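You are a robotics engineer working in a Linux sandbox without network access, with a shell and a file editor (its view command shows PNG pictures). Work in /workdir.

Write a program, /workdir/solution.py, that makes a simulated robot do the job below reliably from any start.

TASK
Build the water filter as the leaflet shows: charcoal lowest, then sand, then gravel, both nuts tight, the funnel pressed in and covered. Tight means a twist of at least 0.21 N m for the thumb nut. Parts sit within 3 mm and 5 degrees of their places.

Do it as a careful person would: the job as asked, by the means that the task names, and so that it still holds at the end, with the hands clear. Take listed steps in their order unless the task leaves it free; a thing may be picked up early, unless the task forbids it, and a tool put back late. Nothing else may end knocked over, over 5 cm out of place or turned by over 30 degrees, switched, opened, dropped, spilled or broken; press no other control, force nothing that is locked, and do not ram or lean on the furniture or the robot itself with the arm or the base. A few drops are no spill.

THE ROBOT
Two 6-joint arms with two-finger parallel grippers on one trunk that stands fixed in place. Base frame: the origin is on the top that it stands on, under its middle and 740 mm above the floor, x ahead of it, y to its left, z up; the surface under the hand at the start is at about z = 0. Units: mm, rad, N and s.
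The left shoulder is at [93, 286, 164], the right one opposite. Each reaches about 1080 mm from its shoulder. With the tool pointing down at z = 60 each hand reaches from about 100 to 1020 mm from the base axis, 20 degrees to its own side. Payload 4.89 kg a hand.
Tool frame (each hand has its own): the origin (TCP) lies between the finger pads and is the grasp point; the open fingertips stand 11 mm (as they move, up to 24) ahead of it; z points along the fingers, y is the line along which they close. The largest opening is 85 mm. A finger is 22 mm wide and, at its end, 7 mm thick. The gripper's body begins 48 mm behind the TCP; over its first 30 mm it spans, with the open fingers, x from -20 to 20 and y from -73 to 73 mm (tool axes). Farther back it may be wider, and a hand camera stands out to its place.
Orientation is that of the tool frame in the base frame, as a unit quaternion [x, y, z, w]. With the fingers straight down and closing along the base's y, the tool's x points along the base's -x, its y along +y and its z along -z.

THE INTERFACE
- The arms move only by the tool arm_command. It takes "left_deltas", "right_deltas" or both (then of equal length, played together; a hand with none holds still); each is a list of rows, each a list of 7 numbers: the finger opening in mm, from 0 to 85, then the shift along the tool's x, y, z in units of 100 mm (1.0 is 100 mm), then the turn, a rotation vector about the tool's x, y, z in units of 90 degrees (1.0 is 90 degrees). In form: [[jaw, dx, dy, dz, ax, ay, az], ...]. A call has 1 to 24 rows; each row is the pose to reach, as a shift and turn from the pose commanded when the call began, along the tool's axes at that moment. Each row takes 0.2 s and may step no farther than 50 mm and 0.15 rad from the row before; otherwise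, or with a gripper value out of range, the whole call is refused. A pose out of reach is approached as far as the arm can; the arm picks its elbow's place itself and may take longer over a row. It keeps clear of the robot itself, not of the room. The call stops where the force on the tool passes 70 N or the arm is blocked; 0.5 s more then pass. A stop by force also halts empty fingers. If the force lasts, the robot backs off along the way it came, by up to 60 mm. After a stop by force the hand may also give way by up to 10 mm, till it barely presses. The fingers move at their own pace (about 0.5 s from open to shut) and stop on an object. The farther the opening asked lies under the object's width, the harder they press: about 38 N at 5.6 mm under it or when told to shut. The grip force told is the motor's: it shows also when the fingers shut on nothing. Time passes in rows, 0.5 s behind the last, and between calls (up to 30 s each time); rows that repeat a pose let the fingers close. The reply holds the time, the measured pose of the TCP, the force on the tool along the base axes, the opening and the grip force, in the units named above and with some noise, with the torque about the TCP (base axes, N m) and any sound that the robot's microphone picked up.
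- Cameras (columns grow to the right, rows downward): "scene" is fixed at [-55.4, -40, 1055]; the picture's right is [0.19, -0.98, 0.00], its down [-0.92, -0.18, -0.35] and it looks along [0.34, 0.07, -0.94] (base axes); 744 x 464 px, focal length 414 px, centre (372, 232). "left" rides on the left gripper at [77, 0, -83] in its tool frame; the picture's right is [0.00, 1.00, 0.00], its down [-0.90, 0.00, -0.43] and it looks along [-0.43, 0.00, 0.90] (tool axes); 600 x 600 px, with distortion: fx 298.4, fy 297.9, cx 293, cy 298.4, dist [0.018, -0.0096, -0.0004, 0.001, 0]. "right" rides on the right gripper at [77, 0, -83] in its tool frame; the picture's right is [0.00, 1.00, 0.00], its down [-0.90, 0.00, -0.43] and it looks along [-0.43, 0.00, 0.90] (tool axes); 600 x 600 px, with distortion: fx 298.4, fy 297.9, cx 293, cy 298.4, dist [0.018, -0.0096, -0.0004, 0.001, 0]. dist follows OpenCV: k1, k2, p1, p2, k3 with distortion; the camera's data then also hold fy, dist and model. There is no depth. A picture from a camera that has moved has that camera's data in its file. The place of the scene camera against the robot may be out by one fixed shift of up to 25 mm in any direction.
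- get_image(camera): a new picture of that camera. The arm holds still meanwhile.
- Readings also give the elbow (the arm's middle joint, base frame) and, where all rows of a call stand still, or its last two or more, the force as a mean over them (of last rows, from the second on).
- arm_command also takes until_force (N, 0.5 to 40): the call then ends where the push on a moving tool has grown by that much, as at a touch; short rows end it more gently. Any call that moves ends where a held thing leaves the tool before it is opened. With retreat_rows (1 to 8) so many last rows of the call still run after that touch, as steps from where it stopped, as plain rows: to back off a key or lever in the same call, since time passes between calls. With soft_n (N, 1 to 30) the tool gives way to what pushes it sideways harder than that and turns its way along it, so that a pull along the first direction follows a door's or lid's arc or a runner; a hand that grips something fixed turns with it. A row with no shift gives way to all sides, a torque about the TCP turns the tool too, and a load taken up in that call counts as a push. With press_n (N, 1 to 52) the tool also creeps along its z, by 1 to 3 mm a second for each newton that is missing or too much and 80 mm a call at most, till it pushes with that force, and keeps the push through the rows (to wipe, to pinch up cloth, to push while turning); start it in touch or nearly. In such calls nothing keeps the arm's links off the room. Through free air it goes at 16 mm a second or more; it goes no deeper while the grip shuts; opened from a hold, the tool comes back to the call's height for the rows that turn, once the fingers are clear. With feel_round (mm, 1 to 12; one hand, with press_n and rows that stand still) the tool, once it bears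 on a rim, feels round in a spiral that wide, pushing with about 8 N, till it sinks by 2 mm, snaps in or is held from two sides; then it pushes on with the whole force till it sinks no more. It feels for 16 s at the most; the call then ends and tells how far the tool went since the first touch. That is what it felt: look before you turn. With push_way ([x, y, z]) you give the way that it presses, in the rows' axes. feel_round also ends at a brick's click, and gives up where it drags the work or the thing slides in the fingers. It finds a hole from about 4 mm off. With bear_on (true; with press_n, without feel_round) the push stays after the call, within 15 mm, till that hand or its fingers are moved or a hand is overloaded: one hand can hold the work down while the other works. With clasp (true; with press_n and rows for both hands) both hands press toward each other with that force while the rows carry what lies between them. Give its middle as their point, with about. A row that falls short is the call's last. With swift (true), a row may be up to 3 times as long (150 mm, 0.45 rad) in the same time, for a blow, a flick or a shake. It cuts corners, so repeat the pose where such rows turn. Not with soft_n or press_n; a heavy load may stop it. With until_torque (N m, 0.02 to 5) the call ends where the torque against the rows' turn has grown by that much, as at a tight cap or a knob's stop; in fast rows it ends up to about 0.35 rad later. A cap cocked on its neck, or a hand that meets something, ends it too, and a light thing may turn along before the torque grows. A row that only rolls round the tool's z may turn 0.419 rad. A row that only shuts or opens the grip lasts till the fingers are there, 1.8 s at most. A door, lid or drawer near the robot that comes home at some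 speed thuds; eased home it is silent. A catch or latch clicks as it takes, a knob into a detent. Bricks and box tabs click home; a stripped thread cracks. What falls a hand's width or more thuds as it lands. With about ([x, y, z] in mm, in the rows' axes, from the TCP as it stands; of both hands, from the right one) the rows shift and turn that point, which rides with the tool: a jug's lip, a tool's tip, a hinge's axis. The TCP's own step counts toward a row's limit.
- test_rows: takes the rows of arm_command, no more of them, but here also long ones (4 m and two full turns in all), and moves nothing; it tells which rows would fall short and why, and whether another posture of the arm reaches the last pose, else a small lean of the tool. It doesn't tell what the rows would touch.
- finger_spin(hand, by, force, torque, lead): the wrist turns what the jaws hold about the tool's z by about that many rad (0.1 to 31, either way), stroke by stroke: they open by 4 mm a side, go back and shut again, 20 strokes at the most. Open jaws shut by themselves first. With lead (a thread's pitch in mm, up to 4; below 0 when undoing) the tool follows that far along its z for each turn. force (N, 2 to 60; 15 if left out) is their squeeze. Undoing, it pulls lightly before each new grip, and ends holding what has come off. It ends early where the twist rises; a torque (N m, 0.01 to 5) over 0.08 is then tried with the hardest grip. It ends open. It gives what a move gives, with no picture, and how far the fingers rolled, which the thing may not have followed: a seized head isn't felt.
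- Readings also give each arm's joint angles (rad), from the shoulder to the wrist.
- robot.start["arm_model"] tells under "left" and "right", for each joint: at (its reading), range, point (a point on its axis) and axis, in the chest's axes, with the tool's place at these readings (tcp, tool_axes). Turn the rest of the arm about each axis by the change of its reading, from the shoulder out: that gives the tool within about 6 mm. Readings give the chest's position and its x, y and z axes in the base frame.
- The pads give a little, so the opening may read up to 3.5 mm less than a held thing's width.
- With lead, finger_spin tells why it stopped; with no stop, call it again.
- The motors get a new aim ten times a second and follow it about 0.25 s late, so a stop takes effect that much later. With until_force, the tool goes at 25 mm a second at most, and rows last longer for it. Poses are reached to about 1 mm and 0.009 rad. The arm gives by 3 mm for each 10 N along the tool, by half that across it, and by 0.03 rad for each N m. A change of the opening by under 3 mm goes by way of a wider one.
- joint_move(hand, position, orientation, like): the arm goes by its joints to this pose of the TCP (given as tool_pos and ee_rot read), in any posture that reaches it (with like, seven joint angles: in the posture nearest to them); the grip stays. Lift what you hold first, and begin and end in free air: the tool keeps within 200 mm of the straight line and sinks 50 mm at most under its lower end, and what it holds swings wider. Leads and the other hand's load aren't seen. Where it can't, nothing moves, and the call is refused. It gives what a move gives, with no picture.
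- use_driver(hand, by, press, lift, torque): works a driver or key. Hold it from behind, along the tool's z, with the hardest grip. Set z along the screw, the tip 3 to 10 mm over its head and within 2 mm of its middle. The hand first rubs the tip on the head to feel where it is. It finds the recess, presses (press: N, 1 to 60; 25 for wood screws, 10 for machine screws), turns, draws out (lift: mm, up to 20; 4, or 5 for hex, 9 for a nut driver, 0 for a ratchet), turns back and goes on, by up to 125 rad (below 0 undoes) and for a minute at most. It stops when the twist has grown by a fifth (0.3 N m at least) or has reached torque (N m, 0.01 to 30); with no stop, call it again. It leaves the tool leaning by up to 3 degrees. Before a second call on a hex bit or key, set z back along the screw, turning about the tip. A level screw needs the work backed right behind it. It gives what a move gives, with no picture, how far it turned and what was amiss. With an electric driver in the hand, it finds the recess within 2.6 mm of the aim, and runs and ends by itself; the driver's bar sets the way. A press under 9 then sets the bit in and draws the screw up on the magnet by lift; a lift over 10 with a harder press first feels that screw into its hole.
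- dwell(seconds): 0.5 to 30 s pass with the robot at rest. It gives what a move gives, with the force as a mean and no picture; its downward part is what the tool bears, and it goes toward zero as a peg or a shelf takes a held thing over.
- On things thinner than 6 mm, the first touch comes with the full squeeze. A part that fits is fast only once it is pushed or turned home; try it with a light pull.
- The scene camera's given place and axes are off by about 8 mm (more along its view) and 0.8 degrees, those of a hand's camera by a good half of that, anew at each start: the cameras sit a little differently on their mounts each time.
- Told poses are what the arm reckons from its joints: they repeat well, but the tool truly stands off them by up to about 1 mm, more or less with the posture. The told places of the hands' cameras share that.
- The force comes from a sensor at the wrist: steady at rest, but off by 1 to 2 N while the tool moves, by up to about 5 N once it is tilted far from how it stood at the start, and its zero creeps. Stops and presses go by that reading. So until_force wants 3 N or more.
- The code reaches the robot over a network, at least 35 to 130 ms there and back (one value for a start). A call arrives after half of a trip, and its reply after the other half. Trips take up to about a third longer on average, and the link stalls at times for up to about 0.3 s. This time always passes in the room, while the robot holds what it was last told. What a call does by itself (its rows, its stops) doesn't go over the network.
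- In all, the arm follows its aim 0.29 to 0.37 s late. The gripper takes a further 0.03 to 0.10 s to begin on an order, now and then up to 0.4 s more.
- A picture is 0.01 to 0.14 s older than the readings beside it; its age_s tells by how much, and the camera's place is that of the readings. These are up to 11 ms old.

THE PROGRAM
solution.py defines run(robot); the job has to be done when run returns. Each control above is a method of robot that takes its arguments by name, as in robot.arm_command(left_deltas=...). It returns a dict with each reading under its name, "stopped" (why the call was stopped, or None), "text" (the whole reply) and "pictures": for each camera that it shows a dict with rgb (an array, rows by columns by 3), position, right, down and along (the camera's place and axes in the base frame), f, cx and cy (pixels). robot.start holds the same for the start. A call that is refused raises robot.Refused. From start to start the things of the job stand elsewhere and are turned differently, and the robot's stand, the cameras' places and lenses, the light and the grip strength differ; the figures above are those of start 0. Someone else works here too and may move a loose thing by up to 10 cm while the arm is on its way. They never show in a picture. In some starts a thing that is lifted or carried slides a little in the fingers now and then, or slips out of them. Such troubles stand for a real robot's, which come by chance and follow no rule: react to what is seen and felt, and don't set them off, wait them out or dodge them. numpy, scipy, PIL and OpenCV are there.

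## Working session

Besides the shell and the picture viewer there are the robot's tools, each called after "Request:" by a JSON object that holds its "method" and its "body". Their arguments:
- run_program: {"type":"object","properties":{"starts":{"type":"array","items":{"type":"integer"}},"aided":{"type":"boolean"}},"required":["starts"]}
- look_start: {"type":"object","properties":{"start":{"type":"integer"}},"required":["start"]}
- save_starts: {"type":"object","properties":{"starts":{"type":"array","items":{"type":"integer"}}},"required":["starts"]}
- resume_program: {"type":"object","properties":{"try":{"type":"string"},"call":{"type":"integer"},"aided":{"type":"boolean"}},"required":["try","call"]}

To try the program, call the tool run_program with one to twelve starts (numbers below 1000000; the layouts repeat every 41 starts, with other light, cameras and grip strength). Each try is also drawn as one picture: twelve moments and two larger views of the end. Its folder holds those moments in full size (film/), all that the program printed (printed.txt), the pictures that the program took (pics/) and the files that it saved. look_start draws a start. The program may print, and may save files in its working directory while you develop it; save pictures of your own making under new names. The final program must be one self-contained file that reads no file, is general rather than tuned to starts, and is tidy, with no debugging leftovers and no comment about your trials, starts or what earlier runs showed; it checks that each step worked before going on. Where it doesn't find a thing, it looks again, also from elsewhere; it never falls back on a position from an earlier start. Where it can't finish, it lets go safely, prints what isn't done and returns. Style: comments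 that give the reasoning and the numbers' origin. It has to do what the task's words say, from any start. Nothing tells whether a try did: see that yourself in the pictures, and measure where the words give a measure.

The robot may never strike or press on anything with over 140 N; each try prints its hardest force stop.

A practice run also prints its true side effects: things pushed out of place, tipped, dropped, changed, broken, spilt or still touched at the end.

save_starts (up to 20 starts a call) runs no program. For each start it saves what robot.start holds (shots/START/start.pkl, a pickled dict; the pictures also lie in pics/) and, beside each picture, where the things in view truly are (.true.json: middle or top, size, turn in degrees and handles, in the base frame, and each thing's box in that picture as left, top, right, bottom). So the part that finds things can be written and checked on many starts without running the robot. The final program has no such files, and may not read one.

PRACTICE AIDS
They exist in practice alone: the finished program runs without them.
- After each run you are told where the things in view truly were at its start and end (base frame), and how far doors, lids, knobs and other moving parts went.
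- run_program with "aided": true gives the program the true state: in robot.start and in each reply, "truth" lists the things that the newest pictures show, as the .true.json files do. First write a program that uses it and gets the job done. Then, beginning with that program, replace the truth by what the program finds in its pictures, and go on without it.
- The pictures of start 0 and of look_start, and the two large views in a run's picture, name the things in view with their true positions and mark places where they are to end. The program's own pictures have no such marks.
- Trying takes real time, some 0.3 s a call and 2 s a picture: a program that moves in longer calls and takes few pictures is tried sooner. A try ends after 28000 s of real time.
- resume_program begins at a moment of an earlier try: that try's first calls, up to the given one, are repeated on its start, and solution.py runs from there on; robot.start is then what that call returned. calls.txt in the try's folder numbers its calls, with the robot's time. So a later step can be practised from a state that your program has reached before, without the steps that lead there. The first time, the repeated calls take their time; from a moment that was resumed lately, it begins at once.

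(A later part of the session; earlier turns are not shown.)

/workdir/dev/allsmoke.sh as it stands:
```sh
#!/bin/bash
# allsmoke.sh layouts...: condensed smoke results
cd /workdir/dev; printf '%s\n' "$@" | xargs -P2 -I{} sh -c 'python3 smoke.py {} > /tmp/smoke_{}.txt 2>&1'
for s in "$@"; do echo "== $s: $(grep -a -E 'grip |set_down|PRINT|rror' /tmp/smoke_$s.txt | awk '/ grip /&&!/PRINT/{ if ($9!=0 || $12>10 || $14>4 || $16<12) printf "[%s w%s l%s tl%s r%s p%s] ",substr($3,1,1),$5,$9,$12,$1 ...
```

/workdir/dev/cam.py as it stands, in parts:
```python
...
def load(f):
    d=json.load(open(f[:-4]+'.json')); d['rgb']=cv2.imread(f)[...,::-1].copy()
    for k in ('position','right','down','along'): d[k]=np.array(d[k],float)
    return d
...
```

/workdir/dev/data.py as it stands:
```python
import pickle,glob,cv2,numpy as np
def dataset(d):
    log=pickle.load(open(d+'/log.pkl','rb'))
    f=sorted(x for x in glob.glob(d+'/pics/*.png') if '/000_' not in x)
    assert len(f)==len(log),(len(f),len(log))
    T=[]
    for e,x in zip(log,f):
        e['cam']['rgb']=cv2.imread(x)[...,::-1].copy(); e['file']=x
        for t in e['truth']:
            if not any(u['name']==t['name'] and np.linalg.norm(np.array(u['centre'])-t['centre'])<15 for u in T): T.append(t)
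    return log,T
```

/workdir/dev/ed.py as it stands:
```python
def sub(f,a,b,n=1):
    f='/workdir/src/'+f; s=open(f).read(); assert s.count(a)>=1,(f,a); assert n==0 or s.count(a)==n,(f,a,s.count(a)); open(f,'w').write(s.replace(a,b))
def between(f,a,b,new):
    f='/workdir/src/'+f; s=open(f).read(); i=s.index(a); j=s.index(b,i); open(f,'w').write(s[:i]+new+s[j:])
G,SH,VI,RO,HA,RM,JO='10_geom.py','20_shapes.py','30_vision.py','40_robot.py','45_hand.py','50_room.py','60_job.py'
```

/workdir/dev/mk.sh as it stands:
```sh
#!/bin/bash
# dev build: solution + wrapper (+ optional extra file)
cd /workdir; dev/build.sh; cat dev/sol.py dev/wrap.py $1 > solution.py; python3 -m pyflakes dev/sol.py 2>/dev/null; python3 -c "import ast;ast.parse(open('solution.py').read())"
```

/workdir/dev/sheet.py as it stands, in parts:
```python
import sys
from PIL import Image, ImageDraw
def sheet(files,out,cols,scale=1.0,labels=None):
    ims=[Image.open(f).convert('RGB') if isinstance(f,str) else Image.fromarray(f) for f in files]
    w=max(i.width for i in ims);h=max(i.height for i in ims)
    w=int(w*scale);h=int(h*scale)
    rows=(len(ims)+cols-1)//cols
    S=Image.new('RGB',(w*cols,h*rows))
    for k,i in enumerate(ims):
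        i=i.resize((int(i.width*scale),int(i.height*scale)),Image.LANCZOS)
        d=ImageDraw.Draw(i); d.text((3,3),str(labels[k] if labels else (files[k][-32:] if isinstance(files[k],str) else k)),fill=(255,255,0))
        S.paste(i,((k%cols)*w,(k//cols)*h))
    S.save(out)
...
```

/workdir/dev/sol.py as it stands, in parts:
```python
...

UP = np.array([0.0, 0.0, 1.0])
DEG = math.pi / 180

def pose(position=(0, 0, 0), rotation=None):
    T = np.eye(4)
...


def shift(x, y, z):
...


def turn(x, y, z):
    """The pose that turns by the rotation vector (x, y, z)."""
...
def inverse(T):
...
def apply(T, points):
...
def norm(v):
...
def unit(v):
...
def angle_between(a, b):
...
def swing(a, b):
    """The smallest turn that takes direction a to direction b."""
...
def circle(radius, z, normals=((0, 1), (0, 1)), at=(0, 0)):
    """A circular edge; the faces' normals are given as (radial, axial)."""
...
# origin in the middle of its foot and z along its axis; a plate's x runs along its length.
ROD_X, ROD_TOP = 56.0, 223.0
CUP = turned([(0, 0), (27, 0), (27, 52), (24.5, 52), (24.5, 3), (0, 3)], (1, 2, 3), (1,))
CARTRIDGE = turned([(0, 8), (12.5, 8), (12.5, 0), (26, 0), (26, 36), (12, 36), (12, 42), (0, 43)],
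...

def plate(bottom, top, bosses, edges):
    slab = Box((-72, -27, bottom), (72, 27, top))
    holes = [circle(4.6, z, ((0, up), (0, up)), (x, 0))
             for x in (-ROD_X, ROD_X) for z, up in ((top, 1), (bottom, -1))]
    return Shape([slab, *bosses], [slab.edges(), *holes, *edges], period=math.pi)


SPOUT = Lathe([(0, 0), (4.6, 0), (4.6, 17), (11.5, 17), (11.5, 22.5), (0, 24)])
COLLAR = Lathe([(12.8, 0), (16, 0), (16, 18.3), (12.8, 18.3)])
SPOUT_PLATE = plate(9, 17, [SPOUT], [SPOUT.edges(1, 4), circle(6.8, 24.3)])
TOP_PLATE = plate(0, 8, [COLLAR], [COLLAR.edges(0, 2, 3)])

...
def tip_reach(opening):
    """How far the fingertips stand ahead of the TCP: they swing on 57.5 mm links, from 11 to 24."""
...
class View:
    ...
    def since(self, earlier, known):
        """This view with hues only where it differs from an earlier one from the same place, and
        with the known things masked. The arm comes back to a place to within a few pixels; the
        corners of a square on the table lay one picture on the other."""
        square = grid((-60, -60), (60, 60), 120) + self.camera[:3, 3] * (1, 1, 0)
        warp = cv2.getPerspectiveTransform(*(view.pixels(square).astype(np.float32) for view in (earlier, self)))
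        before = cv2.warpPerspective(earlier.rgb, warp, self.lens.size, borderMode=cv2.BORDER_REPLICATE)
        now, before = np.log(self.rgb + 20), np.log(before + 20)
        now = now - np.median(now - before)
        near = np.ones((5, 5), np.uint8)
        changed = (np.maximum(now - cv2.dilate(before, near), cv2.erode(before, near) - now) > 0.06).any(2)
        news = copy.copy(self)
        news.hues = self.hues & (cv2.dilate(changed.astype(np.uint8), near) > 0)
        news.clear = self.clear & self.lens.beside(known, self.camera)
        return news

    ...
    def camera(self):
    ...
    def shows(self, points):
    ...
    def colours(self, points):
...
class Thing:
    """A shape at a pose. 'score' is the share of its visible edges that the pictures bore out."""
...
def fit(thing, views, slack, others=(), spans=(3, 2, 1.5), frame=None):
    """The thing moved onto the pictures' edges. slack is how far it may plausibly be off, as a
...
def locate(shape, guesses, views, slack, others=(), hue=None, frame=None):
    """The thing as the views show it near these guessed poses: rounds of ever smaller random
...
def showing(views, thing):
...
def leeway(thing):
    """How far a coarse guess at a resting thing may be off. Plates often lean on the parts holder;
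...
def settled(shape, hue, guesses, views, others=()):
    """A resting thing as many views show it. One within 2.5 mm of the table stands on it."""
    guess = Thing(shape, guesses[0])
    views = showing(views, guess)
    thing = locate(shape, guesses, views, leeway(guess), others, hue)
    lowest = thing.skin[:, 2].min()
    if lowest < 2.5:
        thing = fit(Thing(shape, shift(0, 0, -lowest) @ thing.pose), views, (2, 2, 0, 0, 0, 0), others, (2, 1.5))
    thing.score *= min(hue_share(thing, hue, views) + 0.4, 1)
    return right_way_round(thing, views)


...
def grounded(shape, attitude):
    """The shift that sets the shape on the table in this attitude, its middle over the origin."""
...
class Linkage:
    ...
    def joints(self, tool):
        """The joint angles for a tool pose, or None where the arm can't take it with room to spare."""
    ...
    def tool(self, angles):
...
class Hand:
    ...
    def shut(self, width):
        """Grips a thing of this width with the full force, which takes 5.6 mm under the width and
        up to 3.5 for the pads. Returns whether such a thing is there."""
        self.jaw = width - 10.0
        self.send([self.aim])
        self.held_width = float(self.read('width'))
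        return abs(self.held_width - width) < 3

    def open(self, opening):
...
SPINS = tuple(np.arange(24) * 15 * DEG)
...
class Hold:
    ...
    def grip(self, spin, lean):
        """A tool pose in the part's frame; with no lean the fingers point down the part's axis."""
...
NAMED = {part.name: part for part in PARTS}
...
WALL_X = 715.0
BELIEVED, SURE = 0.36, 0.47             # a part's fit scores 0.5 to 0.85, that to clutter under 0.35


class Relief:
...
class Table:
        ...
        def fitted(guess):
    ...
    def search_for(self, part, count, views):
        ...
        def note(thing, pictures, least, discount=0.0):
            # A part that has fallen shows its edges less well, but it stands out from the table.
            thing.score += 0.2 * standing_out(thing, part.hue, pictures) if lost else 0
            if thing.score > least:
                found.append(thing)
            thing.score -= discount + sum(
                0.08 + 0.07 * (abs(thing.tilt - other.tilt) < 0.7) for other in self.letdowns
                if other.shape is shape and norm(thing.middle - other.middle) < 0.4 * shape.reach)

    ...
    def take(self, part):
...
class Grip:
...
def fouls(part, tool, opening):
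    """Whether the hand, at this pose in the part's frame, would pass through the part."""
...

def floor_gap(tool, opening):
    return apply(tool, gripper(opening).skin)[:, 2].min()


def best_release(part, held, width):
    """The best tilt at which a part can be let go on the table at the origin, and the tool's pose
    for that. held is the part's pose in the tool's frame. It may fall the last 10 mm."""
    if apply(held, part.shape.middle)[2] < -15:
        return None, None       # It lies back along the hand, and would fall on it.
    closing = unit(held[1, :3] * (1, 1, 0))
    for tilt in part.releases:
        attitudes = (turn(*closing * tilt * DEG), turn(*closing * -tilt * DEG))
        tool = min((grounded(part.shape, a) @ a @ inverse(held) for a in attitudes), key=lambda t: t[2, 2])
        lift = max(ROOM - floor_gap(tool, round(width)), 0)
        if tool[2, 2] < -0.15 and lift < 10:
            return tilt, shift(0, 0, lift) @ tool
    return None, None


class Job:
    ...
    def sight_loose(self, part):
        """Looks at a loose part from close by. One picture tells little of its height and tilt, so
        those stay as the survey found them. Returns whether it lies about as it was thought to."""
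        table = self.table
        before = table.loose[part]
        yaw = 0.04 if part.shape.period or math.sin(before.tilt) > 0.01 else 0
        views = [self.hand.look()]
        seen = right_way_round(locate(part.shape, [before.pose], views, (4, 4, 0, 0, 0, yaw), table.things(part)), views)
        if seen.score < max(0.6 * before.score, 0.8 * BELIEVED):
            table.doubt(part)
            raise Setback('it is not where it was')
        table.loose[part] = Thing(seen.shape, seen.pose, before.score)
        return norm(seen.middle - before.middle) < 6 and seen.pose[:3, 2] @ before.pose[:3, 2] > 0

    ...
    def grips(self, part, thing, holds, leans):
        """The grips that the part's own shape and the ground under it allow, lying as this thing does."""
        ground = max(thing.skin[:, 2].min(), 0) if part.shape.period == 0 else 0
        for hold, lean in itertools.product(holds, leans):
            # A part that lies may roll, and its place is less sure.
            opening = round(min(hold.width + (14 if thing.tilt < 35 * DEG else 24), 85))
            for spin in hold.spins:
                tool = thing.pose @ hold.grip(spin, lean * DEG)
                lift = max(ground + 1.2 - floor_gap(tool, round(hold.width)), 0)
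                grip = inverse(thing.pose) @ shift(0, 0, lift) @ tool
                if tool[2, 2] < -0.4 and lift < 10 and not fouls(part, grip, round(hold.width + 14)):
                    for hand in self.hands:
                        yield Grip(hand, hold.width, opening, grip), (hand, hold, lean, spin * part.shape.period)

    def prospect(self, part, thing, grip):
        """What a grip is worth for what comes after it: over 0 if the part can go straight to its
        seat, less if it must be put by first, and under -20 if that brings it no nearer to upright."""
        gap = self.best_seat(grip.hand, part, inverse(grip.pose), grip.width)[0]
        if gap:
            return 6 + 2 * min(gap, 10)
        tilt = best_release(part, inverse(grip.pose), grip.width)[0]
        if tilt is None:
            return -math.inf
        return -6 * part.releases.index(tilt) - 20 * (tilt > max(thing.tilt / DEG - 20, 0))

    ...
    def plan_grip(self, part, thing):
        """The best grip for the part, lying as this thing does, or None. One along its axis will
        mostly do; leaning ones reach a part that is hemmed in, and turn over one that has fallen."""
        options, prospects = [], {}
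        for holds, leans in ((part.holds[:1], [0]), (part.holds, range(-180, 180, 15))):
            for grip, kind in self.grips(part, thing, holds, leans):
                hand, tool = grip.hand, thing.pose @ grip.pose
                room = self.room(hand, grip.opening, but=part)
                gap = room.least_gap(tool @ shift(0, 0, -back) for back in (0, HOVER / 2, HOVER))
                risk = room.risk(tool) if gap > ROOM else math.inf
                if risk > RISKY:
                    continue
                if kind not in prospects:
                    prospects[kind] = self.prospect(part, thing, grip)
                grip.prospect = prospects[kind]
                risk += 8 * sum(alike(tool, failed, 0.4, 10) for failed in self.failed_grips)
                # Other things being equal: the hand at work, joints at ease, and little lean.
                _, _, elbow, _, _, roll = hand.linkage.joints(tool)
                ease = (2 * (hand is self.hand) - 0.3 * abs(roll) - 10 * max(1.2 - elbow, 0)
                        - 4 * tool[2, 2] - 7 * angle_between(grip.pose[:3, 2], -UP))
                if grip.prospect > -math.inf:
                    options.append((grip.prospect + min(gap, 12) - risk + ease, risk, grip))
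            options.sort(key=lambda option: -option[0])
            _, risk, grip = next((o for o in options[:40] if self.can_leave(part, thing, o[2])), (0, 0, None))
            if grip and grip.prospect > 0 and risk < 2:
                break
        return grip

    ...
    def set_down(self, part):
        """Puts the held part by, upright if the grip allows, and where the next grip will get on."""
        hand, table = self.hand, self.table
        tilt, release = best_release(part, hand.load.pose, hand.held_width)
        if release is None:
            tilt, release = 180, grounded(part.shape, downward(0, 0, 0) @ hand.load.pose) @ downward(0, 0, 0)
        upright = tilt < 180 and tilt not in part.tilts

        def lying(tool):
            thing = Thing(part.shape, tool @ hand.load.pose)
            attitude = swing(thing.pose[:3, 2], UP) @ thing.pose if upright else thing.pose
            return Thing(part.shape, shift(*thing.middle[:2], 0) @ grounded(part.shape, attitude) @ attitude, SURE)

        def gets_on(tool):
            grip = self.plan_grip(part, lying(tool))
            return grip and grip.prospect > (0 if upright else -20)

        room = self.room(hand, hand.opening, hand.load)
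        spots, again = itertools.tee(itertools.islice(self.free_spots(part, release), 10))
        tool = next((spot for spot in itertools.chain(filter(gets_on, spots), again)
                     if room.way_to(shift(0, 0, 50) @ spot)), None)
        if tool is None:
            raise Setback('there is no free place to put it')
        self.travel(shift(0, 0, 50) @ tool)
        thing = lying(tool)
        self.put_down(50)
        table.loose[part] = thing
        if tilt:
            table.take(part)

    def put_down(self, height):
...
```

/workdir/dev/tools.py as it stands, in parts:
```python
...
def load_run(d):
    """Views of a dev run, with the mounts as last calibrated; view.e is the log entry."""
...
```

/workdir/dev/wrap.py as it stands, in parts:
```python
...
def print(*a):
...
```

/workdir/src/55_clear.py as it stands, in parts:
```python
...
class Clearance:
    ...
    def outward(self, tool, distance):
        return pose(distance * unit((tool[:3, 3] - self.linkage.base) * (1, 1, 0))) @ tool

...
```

```bash
cd /workdir/dev; cat > /tmp/e1.py <<'EOF'
from ed import *
sub(JO,'''def floor_gap(tool, opening):''','''def bite(part, tool, width):
    """How far the part reaches in between the 22 mm wide pads, at the one that has less of it."""
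    x, y, z = apply(inverse(tool), part.shape.skin).T
    return min((tip_reach(width) - z[(abs(x) < 11) & (side * y > width / 2 - 4)]).max(initial=0) for side in (1, -1))


def floor_gap(tool, opening):''')
sub(JO,'''                if tool[2, 2] < -0.4 and lift < 10 and not fouls(part, grip, round(hold.width + 14)):
''','''                if (tool[2, 2] < -0.4 and lift < 10 and bite(part, grip, hold.width) > 5
                        and not fouls(part, grip, round(hold.width + 14))):
''')
sub(JO,'''                # Other things being equal: the hand at work, joints at ease, and little lean.
                _, _, elbow, _, _, roll = hand.linkage.joints(tool)
                ease = (2 * (hand is self.hand) - 0.3 * abs(roll) - 10 * max(1.2 - elbow, 0)
                        - 4 * tool[2, 2] - 7 * angle_between(grip.pose[:3, 2], -UP))
''','''                # Other things being equal: the best hold, the hand at work, joints at ease, little lean.
                _, _, elbow, _, _, roll = hand.linkage.joints(tool)
                ease = (4 * (grip.width == part.holds[0].width) + 2 * (hand is self.hand) - 0.3 * abs(roll)
                        - 10 * max(1.2 - elbow, 0) - 4 * tool[2, 2] - 7 * angle_between(grip.pose[:3, 2], -UP))
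''')
sub(JO,'''        if tilt:
            table.take(part)
''','''        # What is let go at a tilt topples, and a plate may tip over its boss.
        if tilt or part.shape.period:
            table.take(part)
''')
sub(JO,'''        if seen.score < max(0.6 * before.score, 0.8 * BELIEVED):
''','''        least = PLATE_SURE if part.shape.period and part in table.taken_from else 0.8 * BELIEVED
        if seen.score < max(0.6 * before.score, least):
''')
sub(RM,'''BELIEVED, SURE = 0.36, 0.47             # a part's fit scores 0.5 to 0.85, that to clutter under 0.35
''','''BELIEVED, SURE = 0.36, 0.47             # a part's fit scores 0.5 to 0.85, that to clutter under 0.35
PLATE_SURE = 0.5                        # but a plate's fit to the parts holder's straight edges up to this
''')
sub(RM,'''            if thing.score > least:
                found.append(thing)
''','''            if thing.score > max(least, PLATE_SURE + 0.08 if lost and shape.period else 0):
                found.append(thing)
''')
sub(VI,'''    thing = locate(shape, guesses, views, leeway(guess), others, hue)
    lowest''','''    thing = locate(shape, guesses, views, leeway(guess), others, hue)
    if shape is TOP_PLATE:
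        # Only its collar tells the way up, so it is tried turned over about its 8 mm slab as well.
        over = fit(Thing(shape, thing.pose @ shift(0, 0, 8) @ turn(math.pi, 0, 0)), views, (1,) * 3 + (0.02,) * 3, others)
        thing = max(thing, over, key=lambda fitted: fitted.score)
    lowest''')
EOF
PYTHONPATH=/workdir/dev python3 /tmp/e1.py && ./mk.sh && cat t9.py | head -40; cat mkcache.py
```

```text
"""t9.py run [max]: offline surveys on logged pictures; prints the candidates for lost parts"""
from tools import *
import sol
np.set_printoptions(precision=1,suppress=True,linewidth=200)
run=sys.argv[1]
def report(tb,T,only=None):
    out=[]
    for p,f in tb.loose.items():
        if only and p.name not in only: continue
        t=nearest(T,p.name,f.middle); e=f.middle-t['centre'] if t else np.ones(3)*999
        bad=norm(e)>3.5 or abs(f.tilt/DEG-t['tilt'])>4
        out.append(f"{p.name.replace('first ','').replace('second ','')} {f.score:.2f}"+(f" !{f.middle} err{e} tilt {f.tilt/DEG:.0f}/{t and t['tilt']}" if bad else f" t{t['tilt']:.0f}"))
    print(run,'; '.join(out))
log,V=load_run(run); S=[V[i] for i in range(12)]; T=[t for v in S for t in v.e['truth']]
for v in S: v.lens.mount=v.lens.told
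firsts=[i for i in range(12,len(log)) if log[i]['tag'].startswith('survey') and not log[i-1]['tag'].startswith('survey')][:int(sys.argv[2]) if sys.argv[2:] else 99]
t0=time.time(); tb=Table(); tb.take_stock(S); FIRST=dict(tb.loose); report(tb,T); print('   n',len(tb.loose),'cpu',round(time.time()-t0))
_d=sol.distinct
def distinct(t,o=()):
    r=_d(t,o); sol.LAST=r; return r
sol.distinct=distinct
_sf=Table.search_for
def sf(self,part,count,views):
    r=_sf(self,part,count,views); print('      cands',part.name,[(round(float(t.score),2),t.middle.round().tolist(),round(t.tilt/DEG)) for t in sol.LAST[:4]]); return r
Table.search_for=sf
for i in firsts:
    S=[V[k] for k in range(i,i+12)]; e=S[0].e; T=[t for v in S for t in v.e['truth']]
    tb.seated=[NAMED[n] for n in e['seated']]; tb.stand=Thing(filter_shape(len(tb.seated)),e['stand'])
    tb.loose={NAMED[n]:Thing(NAMED[n].shape,P) for n,P in e['loose'].items()}
    miss=[p.name for p in PARTS if p not in tb.seated and p not in tb.loose]
    tb.taken_from={NAMED[n]:P for n,P in e['taken'].items()}
    t0=time.time(); tb.take_stock(S); print('  resurvey',i,miss,'cpu',round(time.time()-t0),'n',len(tb.loose)+len(tb.seated)); report(tb,T,miss)
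"""caches the first survey's result of every run for smoke.py"""
from tools import *
os.makedirs('/workdir/cache',exist_ok=True)
for d in sorted(glob.glob('/workdir/runs/0*_start*'),reverse=True):
    st=int(d.split('start')[-1])%41; f=f'/workdir/cache/{st}.pkl'
    if os.path.exists(f) or int(os.path.basename(d)[:3])<12 or not os.path.exists(d+'/log.pkl'): continue
    log=pickle.load(open(d+'/log.pkl','rb'))
    if len(log)<13 or not isinstance(log[12],dict) or len(log[12].get('loose',()))<12: continue
    log,V=load_run(d); e=log[12]
    things=[Thing(STAND,e['stand'])]+[Thing(NAMED[n].shape,P) for n,P in e['loose'].items()]
    truth={(t['name'],tuple(t['centre'])):t for x in log[:12] for t in x['truth']}
    pickle.dump((e['stand'],e['loose'],Relief([V[i] for i in range(12)],things).heights,list(truth.values())),open(f,'wb')); print(st,end=' ')
```

```bash
cd /workdir/dev; cat tools.py | head -40; cat > t38.py <<'EOF'
"""top plate: score the right way up against turned over, at each survey where truth shows it"""
from tools import *
import sol
np.set_printoptions(precision=1,suppress=True,linewidth=200)
for run in sys.argv[1:]:
    log,V=load_run(run)
    firsts=[0]+[i for i in range(12,len(log)-12) if log[i]['tag'].startswith('survey') and not log[i-1]['tag'].startswith('survey')]
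    seen=set()
    for i in firsts:
        e=log[i+12] if i+12<len(log) else None
        if not e or 'top plate' not in e['loose']: continue
        T=[t for k in range(i,i+12) for t in log[k]['truth'] if t['name']=='top plate']
        if not T or tuple(T[0]['centre']) in seen: continue
        seen.add(tuple(T[0]['centre']))
        S=[V[k] for k in range(i,i+12)]
        for v in S: v.lens.mount=e['mount'] if v.e['hand']==e['hand'] else next(x['mount'] for x in log[::-1] if x['hand']==v.e['hand'])
        th=Thing(TOP_PLATE,e['loose']['top plate']); S=showing(S,th)
        a=fit(th,S,(1,1,1,.02,.02,.02)); b=fit(Thing(TOP_PLATE,th.pose@shift(0,0,8)@turn(math.pi,0,0)),S,(1,1,1,.02,.02,.02))
        up,dn=(a,b) if a.tilt<1.5 else (b,a)
        print(run,i,'true',T[0]['centre'],T[0]['tilt'],'found',th.middle,round(th.tilt/DEG),'up %.2f down %.2f'%(up.score,dn.score),len(S))
EOF
python3 t38.py 020_start12 020_start13 020_start14 020_start9 019_start1 019_start10 019_start11 019_start16 019_start37 019_start39 019_start4 019_start5 019_start6 019_start7 019_start8 019_start9 2>&1 | tail -40
```

```text
import sys; sys.path.insert(0,'/workdir/dev')
import pickle,glob,time,re,json,os
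from sol import *
from data import dataset
from sheet import sheet
SH={'filter stand':STAND,'steel cup':CUP,'spacer sleeve':SLEEVE,'spout plate':SPOUT_PLATE,'top plate':TOP_PLATE,'charcoal cartridge':CARTRIDGE,'sand cartridge':CARTRIDGE,'gravel cartridge':CARTRIDGE,'funnel lid':LID,'thumb nut':NUT,'funnel':FUNNEL}
def lenses(start):
    d=pickle.load(open(f'/workdir/shots/{start}/start.pkl','rb')); L={}
    for h in ('left','right'):
        L[h]=Lens(d['pictures'][h],pose(d[h+'_tool_pos'],Rotation.from_matrix(np.array(d['arm_model'][h]['tool_axes']).T).as_matrix()))
    return L
def load_set(d):
    log,T=dataset(d); L=lenses(int(d.split('start')[-1]))
    V=[View(L[e['hand']],e['cam'],85) for e in log]
    for v,e in zip(V,log): v.tag=e['tag']; v.hand=e['hand']
    return L,V,T
def tpose(t):
    s=SH[t['name']]
    if t['name']=='leaflet': return shift(*t['centre'][:2],0)@turn(0,0,t['yaw']*DEG)@shift(0,-96,0)
    return shift(*t['centre'][:2],t['centre'][2]-t['size'][2]/2 if t['tilt'] else t['foot_top_z'][0])@turn(0,0,t['yaw']*DEG)
def crop(view,things,centre,size,px=300,others=()):
    c=view.pixels(np.array(centre,float)); d=apply(inverse(view.camera),np.array(centre,float))[2]
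    s=px/(size*298/d)
    M=np.array([[s,0,px/2-s*c[0]],[0,s,px/2-s*c[1]]])
    im=cv2.warpAffine(view.rgb,M,(px,px),flags=cv2.INTER_CUBIC)
    im=(255*np.clip(im/np.percentile(im,99.5),0,1)**0.8).astype(np.uint8)
    for t in things:
        p,_=visible_edges(t,view,others)
        for q in view.pixels(apply(t.pose,p)):
            q=M@[*q,1]; cv2.circle(im,(int(round(q[0])),int(round(q[1]))),1,(0,255,0),-1)
    return im
def load_run(d):
    """Views of a dev run, with the mounts as last calibrated; view.e is the log entry."""
    if not os.path.isdir(d): d=glob.glob(f'/workdir/runs/{d}')[0]
    log=pickle.load(open(d+'/log.pkl','rb')); f=sorted((x for x in glob.glob(d+'/pics/*.png') if '/000_' not in x),key=lambda x:int(os.path.basename(x).split('_')[0]))
    assert len(f)>=len(log),(len(f),len(log))
    L={}
    class Lazy(dict):
        def __missing__(s,i):
            e=log[i]; cam=dict(e['cam'],rgb=cv2.imread(f[i])[...,::-1].copy()); h=e['hand']
020_start12 0 true [406.0, 98.0, 19.0] 23 found [405.7  98.8  19.1] 23 up 0.71 down 0.68 10
020_start12 16 true [90.0, 151.0, 25.0] 11 found [ 91.2 151.2  14.2] 168 up 0.74 down 0.69 6
020_start13 0 true [307.0, 322.0, 21.0] 9 found [304.7 320.9  20.3] 8 up 0.79 down 0.77 6
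020_start14 0 true [212.0, 269.0, 21.0] 9 found [209.9 269.3  20.3] 8 up 0.75 down 0.75 6
020_start14 16 true [165.0, -8.0, 30.0] 16 found [160.1  -9.   19.7] 164 up 0.76 down 0.73 8
020_start9 0 true [267.0, 379.0, 19.0] 7 found [264.8 380.2  17.9] 7 up 0.73 down 0.74 6
020_start9 22 true [120.0, -122.0, 10.0] 0 found [ 119.3 -122.7    9.3] 0 up 0.81 down 0.79 7
019_start1 0 true [200.0, 345.0, 13.0] 6 found [200.9 344.4  13. ] 7 up 0.78 down 0.78 6
019_start1 42 true [192.0, 345.0, 13.0] 8 found [192.9 343.9  13.3] 8 up 0.77 down 0.76 6
019_start1 55 true [198.0, 345.0, 13.0] 8 found [198.3 344.8  13.1] 8 up 0.78 down 0.76 6
019_start10 0 true [166.0, 99.0, 10.0] 0 found [166.9  98.2   9.6] 1 up 0.83 down 0.78 10
019_start11 0 true [330.0, 293.0, 25.0] 12 found [331.7 292.9  24.1] 12 up 0.75 down 0.75 6
019_start16 0 true [409.0, 563.0, 10.0] 0 found [407.3 564.4   9.5] 0 up 0.72 down 0.71 4
019_start37 0 true [172.0, 304.0, 24.0] 11 found [171.1 305.4  23.3] 11 up 0.81 down 0.76 6
019_start37 54 true [173.0, 306.0, 24.0] 12 found [172.5 307.8  23.2] 11 up 0.82 down 0.77 6
019_start37 104 true [186.0, 71.0, 10.0] 180 found [185.5  72.5   9.2] 180 up 0.63 down 0.79 11
019_start37 117 true [186.0, 72.0, 10.0] 180 found [185.2  73.6  20.5] 0 up 0.64 down 0.80 10
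019_start37 130 true [187.0, 71.0, 10.0] 180 found [186.4  72.7   9.2] 180 up 0.63 down 0.79 11
019_start37 156 true [188.0, 71.0, 10.0] 180 found [187.5  72.3   9.2] 180 up 0.65 down 0.81 10
019_start39 0 true [184.0, 339.0, 24.0] 12 found [183.8 339.5  23.7] 12 up 0.80 down 0.77 6
019_start4 0 true [256.0, 247.0, 27.0] 0 found [255.7 245.3  24.7] 0 up 0.75 down 0.75 6
019_start4 45 true [254.0, 249.0, 27.0] 0 found [254.1 247.5  25.4] 0 up 0.76 down 0.74 6
019_start5 0 true [449.0, 45.0, 10.0] 0 found [448.5  44.8   9.3] 0 up 0.80 down 0.76 9
019_start6 0 true [245.0, 264.0, 27.0] 0 found [244.5 264.   25.9] 0 up 0.82 down 0.80 6
019_start7 0 true [224.0, 208.0, 27.0] 0 found [222.7 209.4  27.3] 0 up 0.81 down 0.79 6
019_start8 0 true [320.0, 216.0, 27.0] 0 found [321.2 216.4  26.3] 0 up 0.78 down 0.78 6
019_start9 0 true [267.0, 379.0, 19.0] 7 found [264.9 380.2  18. ] 7 up 0.74 down 0.74 6
019_start9 86 true [266.0, 380.0, 19.0] 7 found [264.3 380.8  18.3] 7 up 0.73 down 0.74 6
019_start9 104 true [218.0, -179.0, 10.0] 0 found [ 217.2 -179.9    9.7] 0 up 0.81 down 0.80 6
```

```bash
cd /workdir/dev; cat > /tmp/e2.py <<'EOF'
from ed import *
between(VI,"    if shape is TOP_PLATE:\n        # Only its collar","    lowest = thing.skin","")
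between(VI,"# Two parts have the same outline from both ends.","def grounded(",'''# Two parts have the same outline from both ends. For each: its height, the radii at which its
# ends are read, and a ratio of brightness that only its upper end exceeds. A cup's flat foot varies
# by some 10 % and its mouth by 30 % or more; the nipple's mesh is under half as bright as the spout.
TWO_FACED = {CUP: (52, (6, 13, 20), 1.22), SPOUT_PLATE: (26, (2, 4, 19), 1.6)}


def turned_over(thing, height):
    return Thing(thing.shape, thing.pose @ shift(0, 0, height) @ turn(math.pi, 0, 0), thing.score)


def right_way_round(thing, views):
    """Settles which end is up, for the parts whose outline leaves that open."""
    if thing.shape is TOP_PLATE:
        # To leave out a collar that is there costs the fit little; to put in one that isn't, 0.16.
        return max(thing, turned_over(thing, 8),
                   key=lambda way: fit(way, views, (1, 1, 1, 0.01, 0.01, 0.01)).score + 0.08 * (way.tilt < 90 * DEG))
    if thing.shape not in TWO_FACED:
        return thing
    (height, radii, ratio), votes = TWO_FACED[thing.shape], 0
    for view, (z, way) in itertools.product(views, ((height, 1), (0, -1))):
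        disc = apply(thing.pose, np.concatenate([circle(radius, z)[:, 0] for radius in radii]))
        if way * unit(view.camera[:3, 3] - disc.mean(0)) @ thing.pose[:3, 2] > 0.3 and view.shows(disc).all():
            dark, bright = np.percentile(view.colours(disc).mean(1) + 10, (15, 85))
            votes += way if bright > ratio * dark else -way
    return turned_over(thing, height) if votes < 0 else thing


''')
EOF
PYTHONPATH=/workdir/dev python3 /tmp/e2.py && ./mk.sh && cat > t39.py <<'EOF'
"""top plate at the hover: up against down"""
from tools import *
np.set_printoptions(precision=1,suppress=True,linewidth=200)
for run in sys.argv[1:]:
    log,V=load_run(run); out=[]
    for i,e in enumerate(log):
        if e['tag'].startswith('grasp:top') and 'top plate' in e['loose']:
            v=V[i]; v.lens.mount=e['mount']; T=[t for t in e['truth'] if t['name']=='top plate']
            th=locate(TOP_PLATE,[e['loose']['top plate']],[v],(4,4,0,0,0,.04))
            s={w.tilt<1.5:fit(w,[v],(1,1,1,.01,.01,.01)).score for w in (th,turned_over(th,8))}
            out.append('t%s %.2f/%.2f'%(T and T[0]['tilt'],s[True],s[False]))
    print(run,out)
EOF
python3 t39.py 020_start12 020_start13 020_start14 020_start9 019_start1 019_start10  019_start37 019_start4 019_start6 019_start8 019_start9 014_start0 014_start2 014_start3 014_start18 014_start21 014_start23 014_start25 014_start34 014_start35 2>&1 | tail -24; python3 mkcache.py
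```

```text
020_start12 ['t23 0.76/0.73', 't11 0.40/0.35', 't11 0.40/0.37']
020_start13 ['t9 0.77/0.72', 't0 0.83/0.77', 't0 0.83/0.76']
020_start14 ['t9 0.79/0.74', 't16 0.31/0.32', 't16 0.30/0.33']
020_start9 ['t7 0.64/0.59', 't0 0.78/0.74', 't0 0.81/0.77']
019_start1 ['t6 0.79/0.77', 't8 0.78/0.77', 't8 0.77/0.73']
019_start10 ['t0 0.84/0.81']
019_start37 ['t11 0.76/0.73', 't12 0.77/0.75', 't21 0.73/0.68', 't180 0.64/0.85', 't180 0.63/0.80', 't180 0.65/0.87', 't180 0.58/0.75', 't180 0.65/0.85', 't180 0.64/0.84']
019_start4 ['t0 0.68/0.66']
019_start6 []
019_start8 ['t0 0.70/0.66']
019_start9 ['t7 0.75/0.72', 't0 0.79/0.78']
014_start0 ['t0 0.75/0.69']
014_start2 ['t0 0.70/0.67']
014_start3 []
014_start18 ['t0 0.81/0.80']
014_start21 ['t7 0.78/0.74']
014_start23 []
014_start25 ['t0 0.72/0.66']
014_start34 ['t3 0.82/0.79']
014_start35 []
14 13 12 
```

```bash
cd /workdir/dev; ./allsmoke.sh 0 1 2 3 4 5 6 7 8 9 10 11 12 13 14 16 18 21 22 23 25 34 35 37 39 2>&1 | cut -c1-260
```

```text
Still running in the background as job /tmp/bash_jobs.1000/991bb6828a15 (pid 27775).
```

```bash
J=/tmp/bash_jobs.1000/991bb6828a15; cat $J/rc 2>/dev/null; cat $J/stdout; ps aux | grep smoke | head -5
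```

```text
0
== 0: [l w20 l15 tl15 r2.4 p26] [l w58 l30 tl37 r0.0 p26]   The filter is built.; 
== 1: [l w20 l15 tl15 r3.1 p26] [r w32 l15 tl8 r0.0 p21.3] [r w30 l15 tl15 r0.4 p0] SET(set_down:first)   The filter is built.; 
== 2: [l w58 l30 tl30 r5.6 p26]   The filter is built.; 
== 3: [r w54 l0 tl7 r2.8 p0] SET(set_down:spout) [l w20 l15 tl15 r4.9 p26] [l w32 l15 tl19 r0.6 p21.3]   The filter is built.; 
== 4:   The filter is built.; 
== 5:   The filter is built.; 
== 6: [r w30 l15 tl15 r0.6 p0] SET(set_down:first)   The filter is built.; 
== 7: [r w54 l0 tl20 r0.0 p0] SET(set_down:spout) [r w52 l15 tl15 r0.0 p0] SET(set_down:charcoal) [r w52 l30 tl30 r0.0 p17.8]   The filter is built.; 
== 8:   The filter is built.; 
== 9: [l w20 l15 tl15 r1.3 p26] [l w32 l15 tl11 r0.0 p20.9]   The filter is built.; 
== 10:   The filter is built.; 
== 11: [l w32 l0 tl12 r0.0 p24.1] [l w30 l15 tl15 r0.0 p0] SET(set_down:first)   The filter is built.; 
== 12: [r w52 l15 tl15 r0.0 p26] [l w32 l0 tl23 r0.0 p24.0] [r w59 l30 tl30 r0.0 p15.1]   The filter is built.; 
== 13: [p whand lwhere tl r p] [n w0.5 l tl r p]   spout plate: no hand can grip it where it lies;   The filter is built.; 
== 14: [l w20 l15 tl15 r0.5 p26] [l w20 l15 tl15 r4.5 p26]   The filter is built.; 
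== 16: [l w54 l45 tl47 r0.7 p0] SET(set_down:spout)   The filter is built.; 
== 18: [r w24 l0 tl11 r0.0 p26] [l w58 l60 tl24 r0.0 p0] SET(set_down:funnel)   The filter is built.; 
== 21: [l w54 l30 tl37 r1.6 p0] SET(set_down:spout) [l w20 l15 tl15 r1.0 p26]   The filter is built.; 
== 22: [l w24 l0 tl30 r0.1 p26] [l w52 l15 tl15 r0.0 p0] SET(set_down:charcoal) [r w52 l15 tl15 r0.0 p26] [r w30 l0 tl0 r6.5 p26]   The filter is built.; 
== 23: [l w52 l15 tl15 r0.0 p26] [r w30 l45 tl45 r0.0 p0] SET(set_down:second) [r w59 l30 tl30 r0.0 p15.0]   The filter is built.; 
== 25: [r w30 l45 tl45 r0.0 p0] SET(set_down:second)   The filter is built.; 
== 34: [l w24 l0 tl12 r0.0 p26]   The filter is built.; 
== 35: [l w20 l15 tl15 r1.8 p25.7]   The filter is built.; 
== 37: [r w20 l0 tl0 r10.8 p26] [r w32 l15 tl18 r0.3 p21.3]   The filter is built.; 
== 39: [r w20 l0 tl0 r9.1 p26] [r w54 l15 tl3 r0.6 p0] SET(set_down:top)   The filter is built.; 
agent    28100  0.0  0.0   4320  2664 ?        S    01:48   0:00 grep smoke
```

```bash
cd /workdir/dev; cat t34.py; grep -a -E "grip|PRINT" /tmp/smoke_13.txt | head -8 | cut -c1-170; python3 - <<'EOF'
import pickle,numpy as np
np.set_printoptions(precision=2,suppress=True)
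for st in (13,7,16,22,21,3,39):
    stand,loose,h,truth=pickle.load(open(f'/workdir/cache/{st}.pkl','rb'))
    for n in ('spout plate','top plate'):
        P=loose[n]; print(st,n,P[:3,3],'pitch %.0f roll %.0f'%(np.degrees(np.arcsin(P[2,0])),np.degrees(np.arcsin(P[2,1]))),'up',P[:3,2])
EOF
```

```text
"""t34.py layout part [x y z tilt-source run pic]: why grips are rejected"""
import sys; args=sys.argv[1:]; sys.argv=['x',args[0]]; name=args[1]
from smoke import *
from collections import Counter
np.set_printoptions(precision=1,suppress=True,linewidth=200)
job=S.Job(S.Spy(F2(st))); S.G['part']=S.NAMED[name]; job.begin(); stock(job.table,[]); tb=job.table
for p in S.PARTS:
    if p.name==name: break
    tb.take(p); tb.build_in(p)
if args[2:]:
    log=pickle.load(open(f'/workdir/runs/{args[2]}/log.pkl','rb')); e=log[int(args[3])]; tb.loose[p]=S.Thing(p.shape,e['loose'].get(name,e['taken'].get(name)))
th=tb.loose[p]; print(th.middle,th.tilt/DEG,'x axis',th.pose[:3,0]*10,'z',th.pose[:3,2]*10,[ (tuple(t['centre']),t['tilt']) for t in truth if t['name']==TN[name]][:1]); rows=[]
for grip,kind in job.grips(p,th,p.holds,range(-180,180,15)):
    tool=th.pose@grip.pose; room=job.room(grip.hand,grip.opening,but=p)
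    gaps=[room.gap(tool@shift(0,0,-b)) for b in (0,45,90)]; g=min(gaps)
    rows.append((g,grip.hand.name,grip.width,kind[1].along,kind[2],round(heading(grip.pose@turn(0,math.pi,0))/DEG),np.array(gaps),round(room.gap(tool,0,False),1),tool[:3,2]*10,grip,room,tool))
rows.sort(key=lambda r:-r[0]); print(len(rows))
import builtins
def parts(room,tool):
    got=[]; S.min=lambda *a,**k:(got.append(a[0]),builtins.min(*a,**k))[1]; room.gap(tool); del S.min
    return np.array(list(got[-1])[:8]).round() if got else None
for r in rows[:int(os.environ.get('N',8))]:
    grip,room,tool=r[-3:]
    print(*r[1:-3],'risk',round(room.risk(tool),1) if r[0]>-99 else '', 'prospect',round(job.prospect(p,th,grip),1),'out',room.way_out(tool@shift(0,0,-90)) is not None,'leave',job.can_leave(p,th,grip),parts(room,tool))
if os.environ.get('OUT'):
    grip,room,tool=rows[0][-3:]; room=job.room(grip.hand,grip.width,S.Thing(p.shape,inverse(grip.pose)),but=p); tool=shift(0,0,35)@tool
    out=unit((tool[:3,3]-room.linkage.base)*(1,1,0))
    for back,push in itertools.product((0,90,180),(0,50,100,150)):
        foot=pose(out*push)@tool@shift(0,0,-back); L=S.line(tool,foot); U=S.line(foot,shift(0,0,330-foot[2,3])@foot)
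        g=[room.gap(t,8) for t in L]
        print(back,push,foot[:3,3],'gap',round(min(g)),'risk',round(max(room.risk(t) for t in L)) if min(g)>-999 else '','up',min(room.gap(t,8,False) for t in U))
128 spout plate: no hand can grip it where it lies
  75.3    grip left w 54 spin -75 lean 0 tool lean 0 risk 0.0 prospect 26 cpu 0.4 
 128.1    grip none cpu 0.5 
 128.1 PRINT spout plate: no hand can grip it where it lies
 193.0    grip right w 24 spin 45 lean 0 tool lean 0 risk 0.0 prospect 26 cpu 0.4 
 239.0    grip right w 52 spin 15 lean 0 tool lean 0 risk 0.0 prospect 26 cpu 0.8 
 269.4    grip right w 52 spin 15 lean 0 tool lean 0 risk 0.0 prospect 26 cpu 0.4 
 297.9    grip right w 52 spin 60 lean 0 tool lean 0 risk 0.0 prospect 26 cpu 0.7 
13 spout plate [140.21 255.22   1.81] pitch -0 roll -22 up [-0.37  0.07  0.93]
13 top plate [304.36 319.59  11.22] pitch -8 roll -2 up [0.04 0.14 0.99]
7 spout plate [ 85.23 184.25   3.48] pitch 0 roll -20 up [-0.35 -0.    0.94]
7 top plate [222.67 209.42  18.12] pitch -0 roll -0 up [-0.  0.  1.]
16 spout plate [219.31 439.54   6.05] pitch 3 roll -24 up [-0.38  0.15  0.91]
16 top plate [407.3  564.35   0.33] pitch -0 roll 0 up [0.   0.01 1.  ]
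22 spout plate [130.57 184.97   6.39] pitch -2 roll -30 up [-0.48 -0.15  0.86]
22 top plate [237.63 224.15  15.41] pitch -1 roll -0 up [-0.01  0.01  1.  ]
21 spout plate [116.73 277.82   1.27] pitch 7 roll 0 up [-0.11 -0.06  0.99]
21 top plate [309.16 401.59   9.23] pitch -6 roll 2 up [0.01 0.12 0.99]
3 spout plate [143.23 290.22   1.19] pitch -7 roll -0 up [-0.11  0.04  0.99]
3 top plate [257.6  415.03   2.92] pitch 0 roll -6 up [-0.    0.11  0.99]
39 spout plate [209.53  18.94   0.09] pitch -0 roll 1 up [0.01 0.   1.  ]
39 top plate [184.62 337.9   14.76] pitch -12 roll 1 up [-0.09  0.18  0.98]
```

```bash
cd /workdir/dev; for s in 13 7 16; do N=6 python3 t34.py $s 'spout plate' | cut -c1-220; done; python3 - <<'EOF'
from sol import *
for n in ('spout plate','top plate','lid','first nut'):
    p=NAMED[n]
    for h in p.holds[:2]:
        print(n,h.width,[ (l,[round(bite(p,h.grip(s,l*DEG),h.width),1) for s in h.spins[:3]]) for l in (0,15,30,-30)])
EOF
```

```text
[135.8 256.   12.8] 22.06571981371647 x axis [ 1.8  9.8 -0. ] z [-3.7  0.7  9.3] [((138.0, 258.0, 13.0), 22)]
48
right 24 0.0 0 60 [ 2.1  1.3 -2. ] 2.1 [ 3.7 -0.7 -9.3] risk 0.0 prospect 21.8 out True leave True [  2. 252.   7. 167.  38. 485.  89.  41.]
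right 24 0.0 0 -30 [ 0.4 -1.5 -2.2] 0.4 [ 3.7 -0.7 -9.3] risk 0.0 prospect 22.3 out True leave True [  0. 252.   7. 143.  38. 485.  89.  31.]
right 24 0.0 0 135 [ 2.  -4.1 -7.6] 2.0 [ 3.7 -0.7 -9.3] risk 0.0 prospect 26 out True leave True [  2. 252.   7. 178.  38. 485.  89.  35.]
right 24 0.0 0 45 [-4.8 -7.7 -8. ] -4.8 [ 3.7 -0.7 -9.3] risk 0.0 prospect 26 out True leave True [ -5. 252.   7. 172.  38. 485.  89.  35.]
right 24 0.0 0 15 [ -4.4  -9.2 -10. ] -4.4 [ 3.7 -0.7 -9.3] risk 0.0 prospect 0 out True leave True [ -4. 252.   7. 150.  38. 485.  89.  31.]
right 24 0.0 0 -15 [ -1.8  -9.1 -10.1] -1.8 [ 3.7 -0.7 -9.3] risk 0.0 prospect 0 out True leave True [ -2. 252.   7. 142.  38. 485.  89.  31.]
[ 81.1 184.2  14.6] 20.36312412563913 x axis [-0. 10.  0.] z [-3.5 -0.   9.4] [((81.0, 182.0, 12.0), 21)]
128
right 54 56 0 0 [ 8.1 19.3 22.2] 8.1 [ 3.5  0.  -9.4] risk 0.1 prospect 0 out True leave True [ 19. 251.  39. 107.  41. 522.  89.   8.]
right 54 32 0 0 [ 8.1 16.3 15.3] 8.1 [ 3.5  0.  -9.4] risk 0.0 prospect 0 out True leave True [ 43. 248.  63.  85.  17. 522.  89.   8.]
left 54 -32 0 180 [ 8.1 39.2 52.1] 8.1 [ 3.5  0.  -9.4] risk 0.4 prospect 0 out True leave True [ 63.  11. 427.  60.  56. 541.  89.   8.]
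left 54 -56 0 180 [ 8.1 30.6 28.7] 8.1 [ 3.5  0.  -9.4] risk 0.1 prospect 0 out True leave True [ 87.  33. 404.  40.  33. 538.  89.   8.]
right 54 -32 -15 0 [ 7.6 34.7 45.2] 7.6 [ 3.4 -2.6 -9.1] risk 0.0 prospect 0 out True leave True [ 77. 248.  70.  63.  24. 519.  89.   8.]
left 54 32 -15 180 [ 7.6 34.8 28.2] 7.6 [ 3.4  2.6 -9.1] risk 0.2 prospect 0 out True leave True [ 28.  25. 424.  95.  55. 539.  89.   8.]
[214.8 441.3  16.8] 24.25723750465744 x axis [4.6 8.9 0.4] z [-3.8  1.5  9.1] [((216.0, 440.0, 17.0), 25)]
122
left 54 32 45 -180 [ 2.8 23.8 37.6] 2.8 [-0.5 -7.3 -6.8] risk 0.4 prospect 0 out True leave True [ 10.  54. 593. 466. 319. 407.  68.   3.]
left 54 56 -45 0 [ 2.8 40.4 57.5] 2.8 [-0.5 -7.3 -6.8] risk 0.7 prospect 0 out True leave True [  9.  80. 618. 482. 329. 396.  68.   3.]
left 54 56 45 -180 [ 2.8 48.2 63.3] 2.8 [-0.5 -7.3 -6.8] risk 0.7 prospect 0 out True leave True [ 35.  80. 618. 490. 329. 396.  68.   3.]
left 54 32 -60 0 [ 0.2 47.6 69.1] 0.2 [-2.  -8.5 -4.9] risk 2.0 prospect 0 out True leave True [ 28.  96. 657. 460. 318. 365.  40.   0.]
left 54 56 -60 0 [ 0.2 60.4 84.2] 0.2 [-2.  -8.5 -4.9] risk 3.7 prospect 0 out True leave False [ 53. 121. 655. 484. 316. 354.  40.   0.]
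left 54 56 30 180 [-6.9  8.4 17.8] -6.9 [ 1.  -5.7 -8.1] risk 0.1 prospect 0 out True leave True [ -7.  32. 516. 487. 238. 418.  87.   5.]
spout plate 24 [(0, [np.float64(5.6), np.float64(5.6), np.float64(5.6)]), (15, [np.float64(6.6), np.float64(6.8), np.float64(7.0)]), (30, [np.float64(7.8), np.float64(8.2), np.float64(8.6)]), (-30, [np.float64(7.8), np.float64(8.2), np.float64(8.6)])]
spout plate 54 [(0, [np.float64(12.0), np.float64(12.0)]), (15, [np.float64(14.7), np.float64(14.1)]), (30, [np.float64(17.0), np.float64(18.4)]), (-30, [np.float64(18.4), np.float64(17.0)])]
top plate 32 [(0, [np.float64(9.6), np.float64(9.6), np.float64(9.6)]), (15, [np.float64(11.8), np.float64(11.7), np.float64(11.7)]), (30, [np.float64(13.6), np.float64(13.4), np.float64(13.3)]), (-30, [np.float64(13.6), np.float64(13.4), np.float64(13.3)])]
top plate 54 [(0, [np.float64(12.0), np.float64(12.0)]), (15, [np.float64(14.7), np.float64(14.1)]), (30, [np.float64(17.0), np.float64(18.4)]), (-30, [np.float64(18.4), np.float64(17.0)])]
lid 16 [(0, [np.float64(15.5), np.float64(15.5), np.float64(15.5)]), (15, [np.float64(16.5), np.float64(16.7), np.float64(16.4)]), (30, [np.float64(16.8), np.float64(17.3), np.float64(16.6)]), (-30, [np.float64(16.8), np.float64(17.3), np.float64(16.6)])]
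lid 59 [(0, [np.float64(9.7), np.float64(9.7), np.float64(9.7)]), (15, [np.float64(11.9), np.float64(11.9), np.float64(11.8)]), (30, [np.float64(15.7), np.float64(15.6), np.float64(15.5)]), (-30, [np.float64(14.8), np.float64(14.7), np.float64(14.6)])]
first nut 30 [(0, [np.float64(11.0), np.float64(11.0), np.float64(11.0)]), (15, [np.float64(12.8), np.float64(12.8), np.float64(12.8)]), (30, [np.float64(14.1), np.float64(14.1), np.float64(14.1)]), (-30, [np.float64(14.1), np.float64(14.1), np.float64(14.1)])]
```

```bash
cd /workdir/dev; cat > /tmp/e3.py <<'EOF'
from ed import *
sub(JO,'''def best_release(part, held, width):''','''def levelled(tool, hold):
    """A grip across a plate's edges with the jaws set level, and the width between them. Where the
    plate leans sideways, only an upright finger gets down between its lower edge and the table."""
    closing, slope = tool[:3, 1], abs(tool[2, 1])
    middle = pose(apply(tool, (0, 0, tip_reach(hold.width) - hold.depth)))
    tool = shift(0, 0, -slope * hold.width / 2) @ middle @ swing(closing, closing * FLAT) @ inverse(middle) @ tool
    return tool, hold.width * norm(closing[:2]) + SLAB * slope


def best_release(part, held, width):''')
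sub(JO,'''    closing = unit(held[1, :3] * (1, 1, 0))
    for tilt in part.releases:
        attitudes = (turn(*closing * tilt * DEG), turn(*closing * -tilt * DEG))
''','''    closing = unit(held[1, :3] * FLAT)
    for tilt in part.releases:
        attitudes = [turn(*closing * way * DEG) @ swing(held[1, :3], closing) for way in (tilt, -tilt)]
''')
between(JO,'''            for spin in hold.spins:
                tool = thing.pose @ hold.grip(spin, lean * DEG)''','''    def prospect(''','''            for spin in hold.spins:
                tool, width = thing.pose @ hold.grip(spin, lean * DEG), hold.width
                if hold.spins is not SPINS:
                    tool, width = levelled(tool, hold)
                lift = max(ground + 1.2 - floor_gap(tool, round(width)), 0)
                grip = inverse(thing.pose) @ shift(0, 0, lift) @ tool
                # Corners that stand at over 35 degrees to each other would slip on the pads.
                if (tool[2, 2] < -0.4 and lift < 10 and width > 0.9 * hold.width and bite(part, grip, width) > 5
                        and not fouls(part, grip, round(hold.width + 14))):
                    for hand in self.hands:
                        yield Grip(hand, width, opening, grip), (hand, hold, lean, spin * part.shape.period)

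''')
sub(G,"UP = np.array([0.0, 0.0, 1.0])\n","UP, FLAT = np.array([(0.0, 0.0, 1.0), (1.0, 1.0, 0.0)])\n")
sub(SH,"ROD_X, ROD_TOP = 56.0, 223.0\n","ROD_X, ROD_TOP, SLAB = 56.0, 223.0, 8.0\n")
sub(SH,'''def plate(bottom, top, bosses, edges):
''','''def plate(bottom, bosses, edges):
    top = bottom + SLAB
''')
sub(SH,"plate(9, 17, [SPOUT]","plate(9, [SPOUT]")
sub(SH,"plate(0, 8, [COLLAR]","plate(0, [COLLAR]")
sub(VI,"turned_over(thing, 8)","turned_over(thing, SLAB)")
sub(VI,"self.camera[:3, 3] * (1, 1, 0)","self.camera[:3, 3] * FLAT")
sub('55_clear.py',"self.linkage.base) * (1, 1, 0))","self.linkage.base) * FLAT)")
sub(HA,"return abs(self.held_width - width) < 3","return -4.5 < self.held_width - width < 3")
EOF
PYTHONPATH=/workdir/dev python3 /tmp/e3.py && ./mk.sh && timeout 500 ./allsmoke.sh 13 7 16 22 21 3 39 12 2>&1 | cut -c1-260
```

```text
== 13: [l w53.05005001965334 l26 tl15 r0.4 p0] SET(set_down:spout)   The filter is built.; 
== 7: [r w53.40908447801168 l20 tl0 r0.5 p0] SET(set_down:spout) [r w52 l15 tl15 r0.0 p0] SET(set_down:charcoal) [r w52 l30 tl30 r0.0 p17.8]   The filter is built.; 
== 16: [l w52.55878832844111 l50 tl42 r0.5 p0] SET(set_down:spout)   The filter is built.; 
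== 22: [l w24 l0 tl30 r0.1 p26] [l w52 l15 tl15 r0.0 p0] SET(set_down:charcoal) [r w52 l15 tl15 r0.0 p26] [r w30 l0 tl0 r6.5 p26]   The filter is built.; 
== 21: [r w54.01319654129185 l0 tl7 r0.0 p0] SET(set_down:spout) [l w20 l15 tl15 r1.0 p26]   The filter is built.; 
== 3: [r w54.005094450835074 l0 tl7 r2.8 p0] SET(set_down:spout) [l w20 l15 tl15 r4.9 p26] [l w32 l15 tl19 r0.6 p21.3]   The filter is built.; 
== 39: [r w20 l0 tl0 r9.1 p26] [r w54.07539154239571 l15 tl3 r0.5 p0] SET(set_down:top)   The filter is built.; 
== 12: [r w52 l15 tl15 r0.0 p26] [l w32 l0 tl23 r0.0 p24.0] [r w59 l30 tl30 r0.0 p15.1]   The filter is built.; 
```

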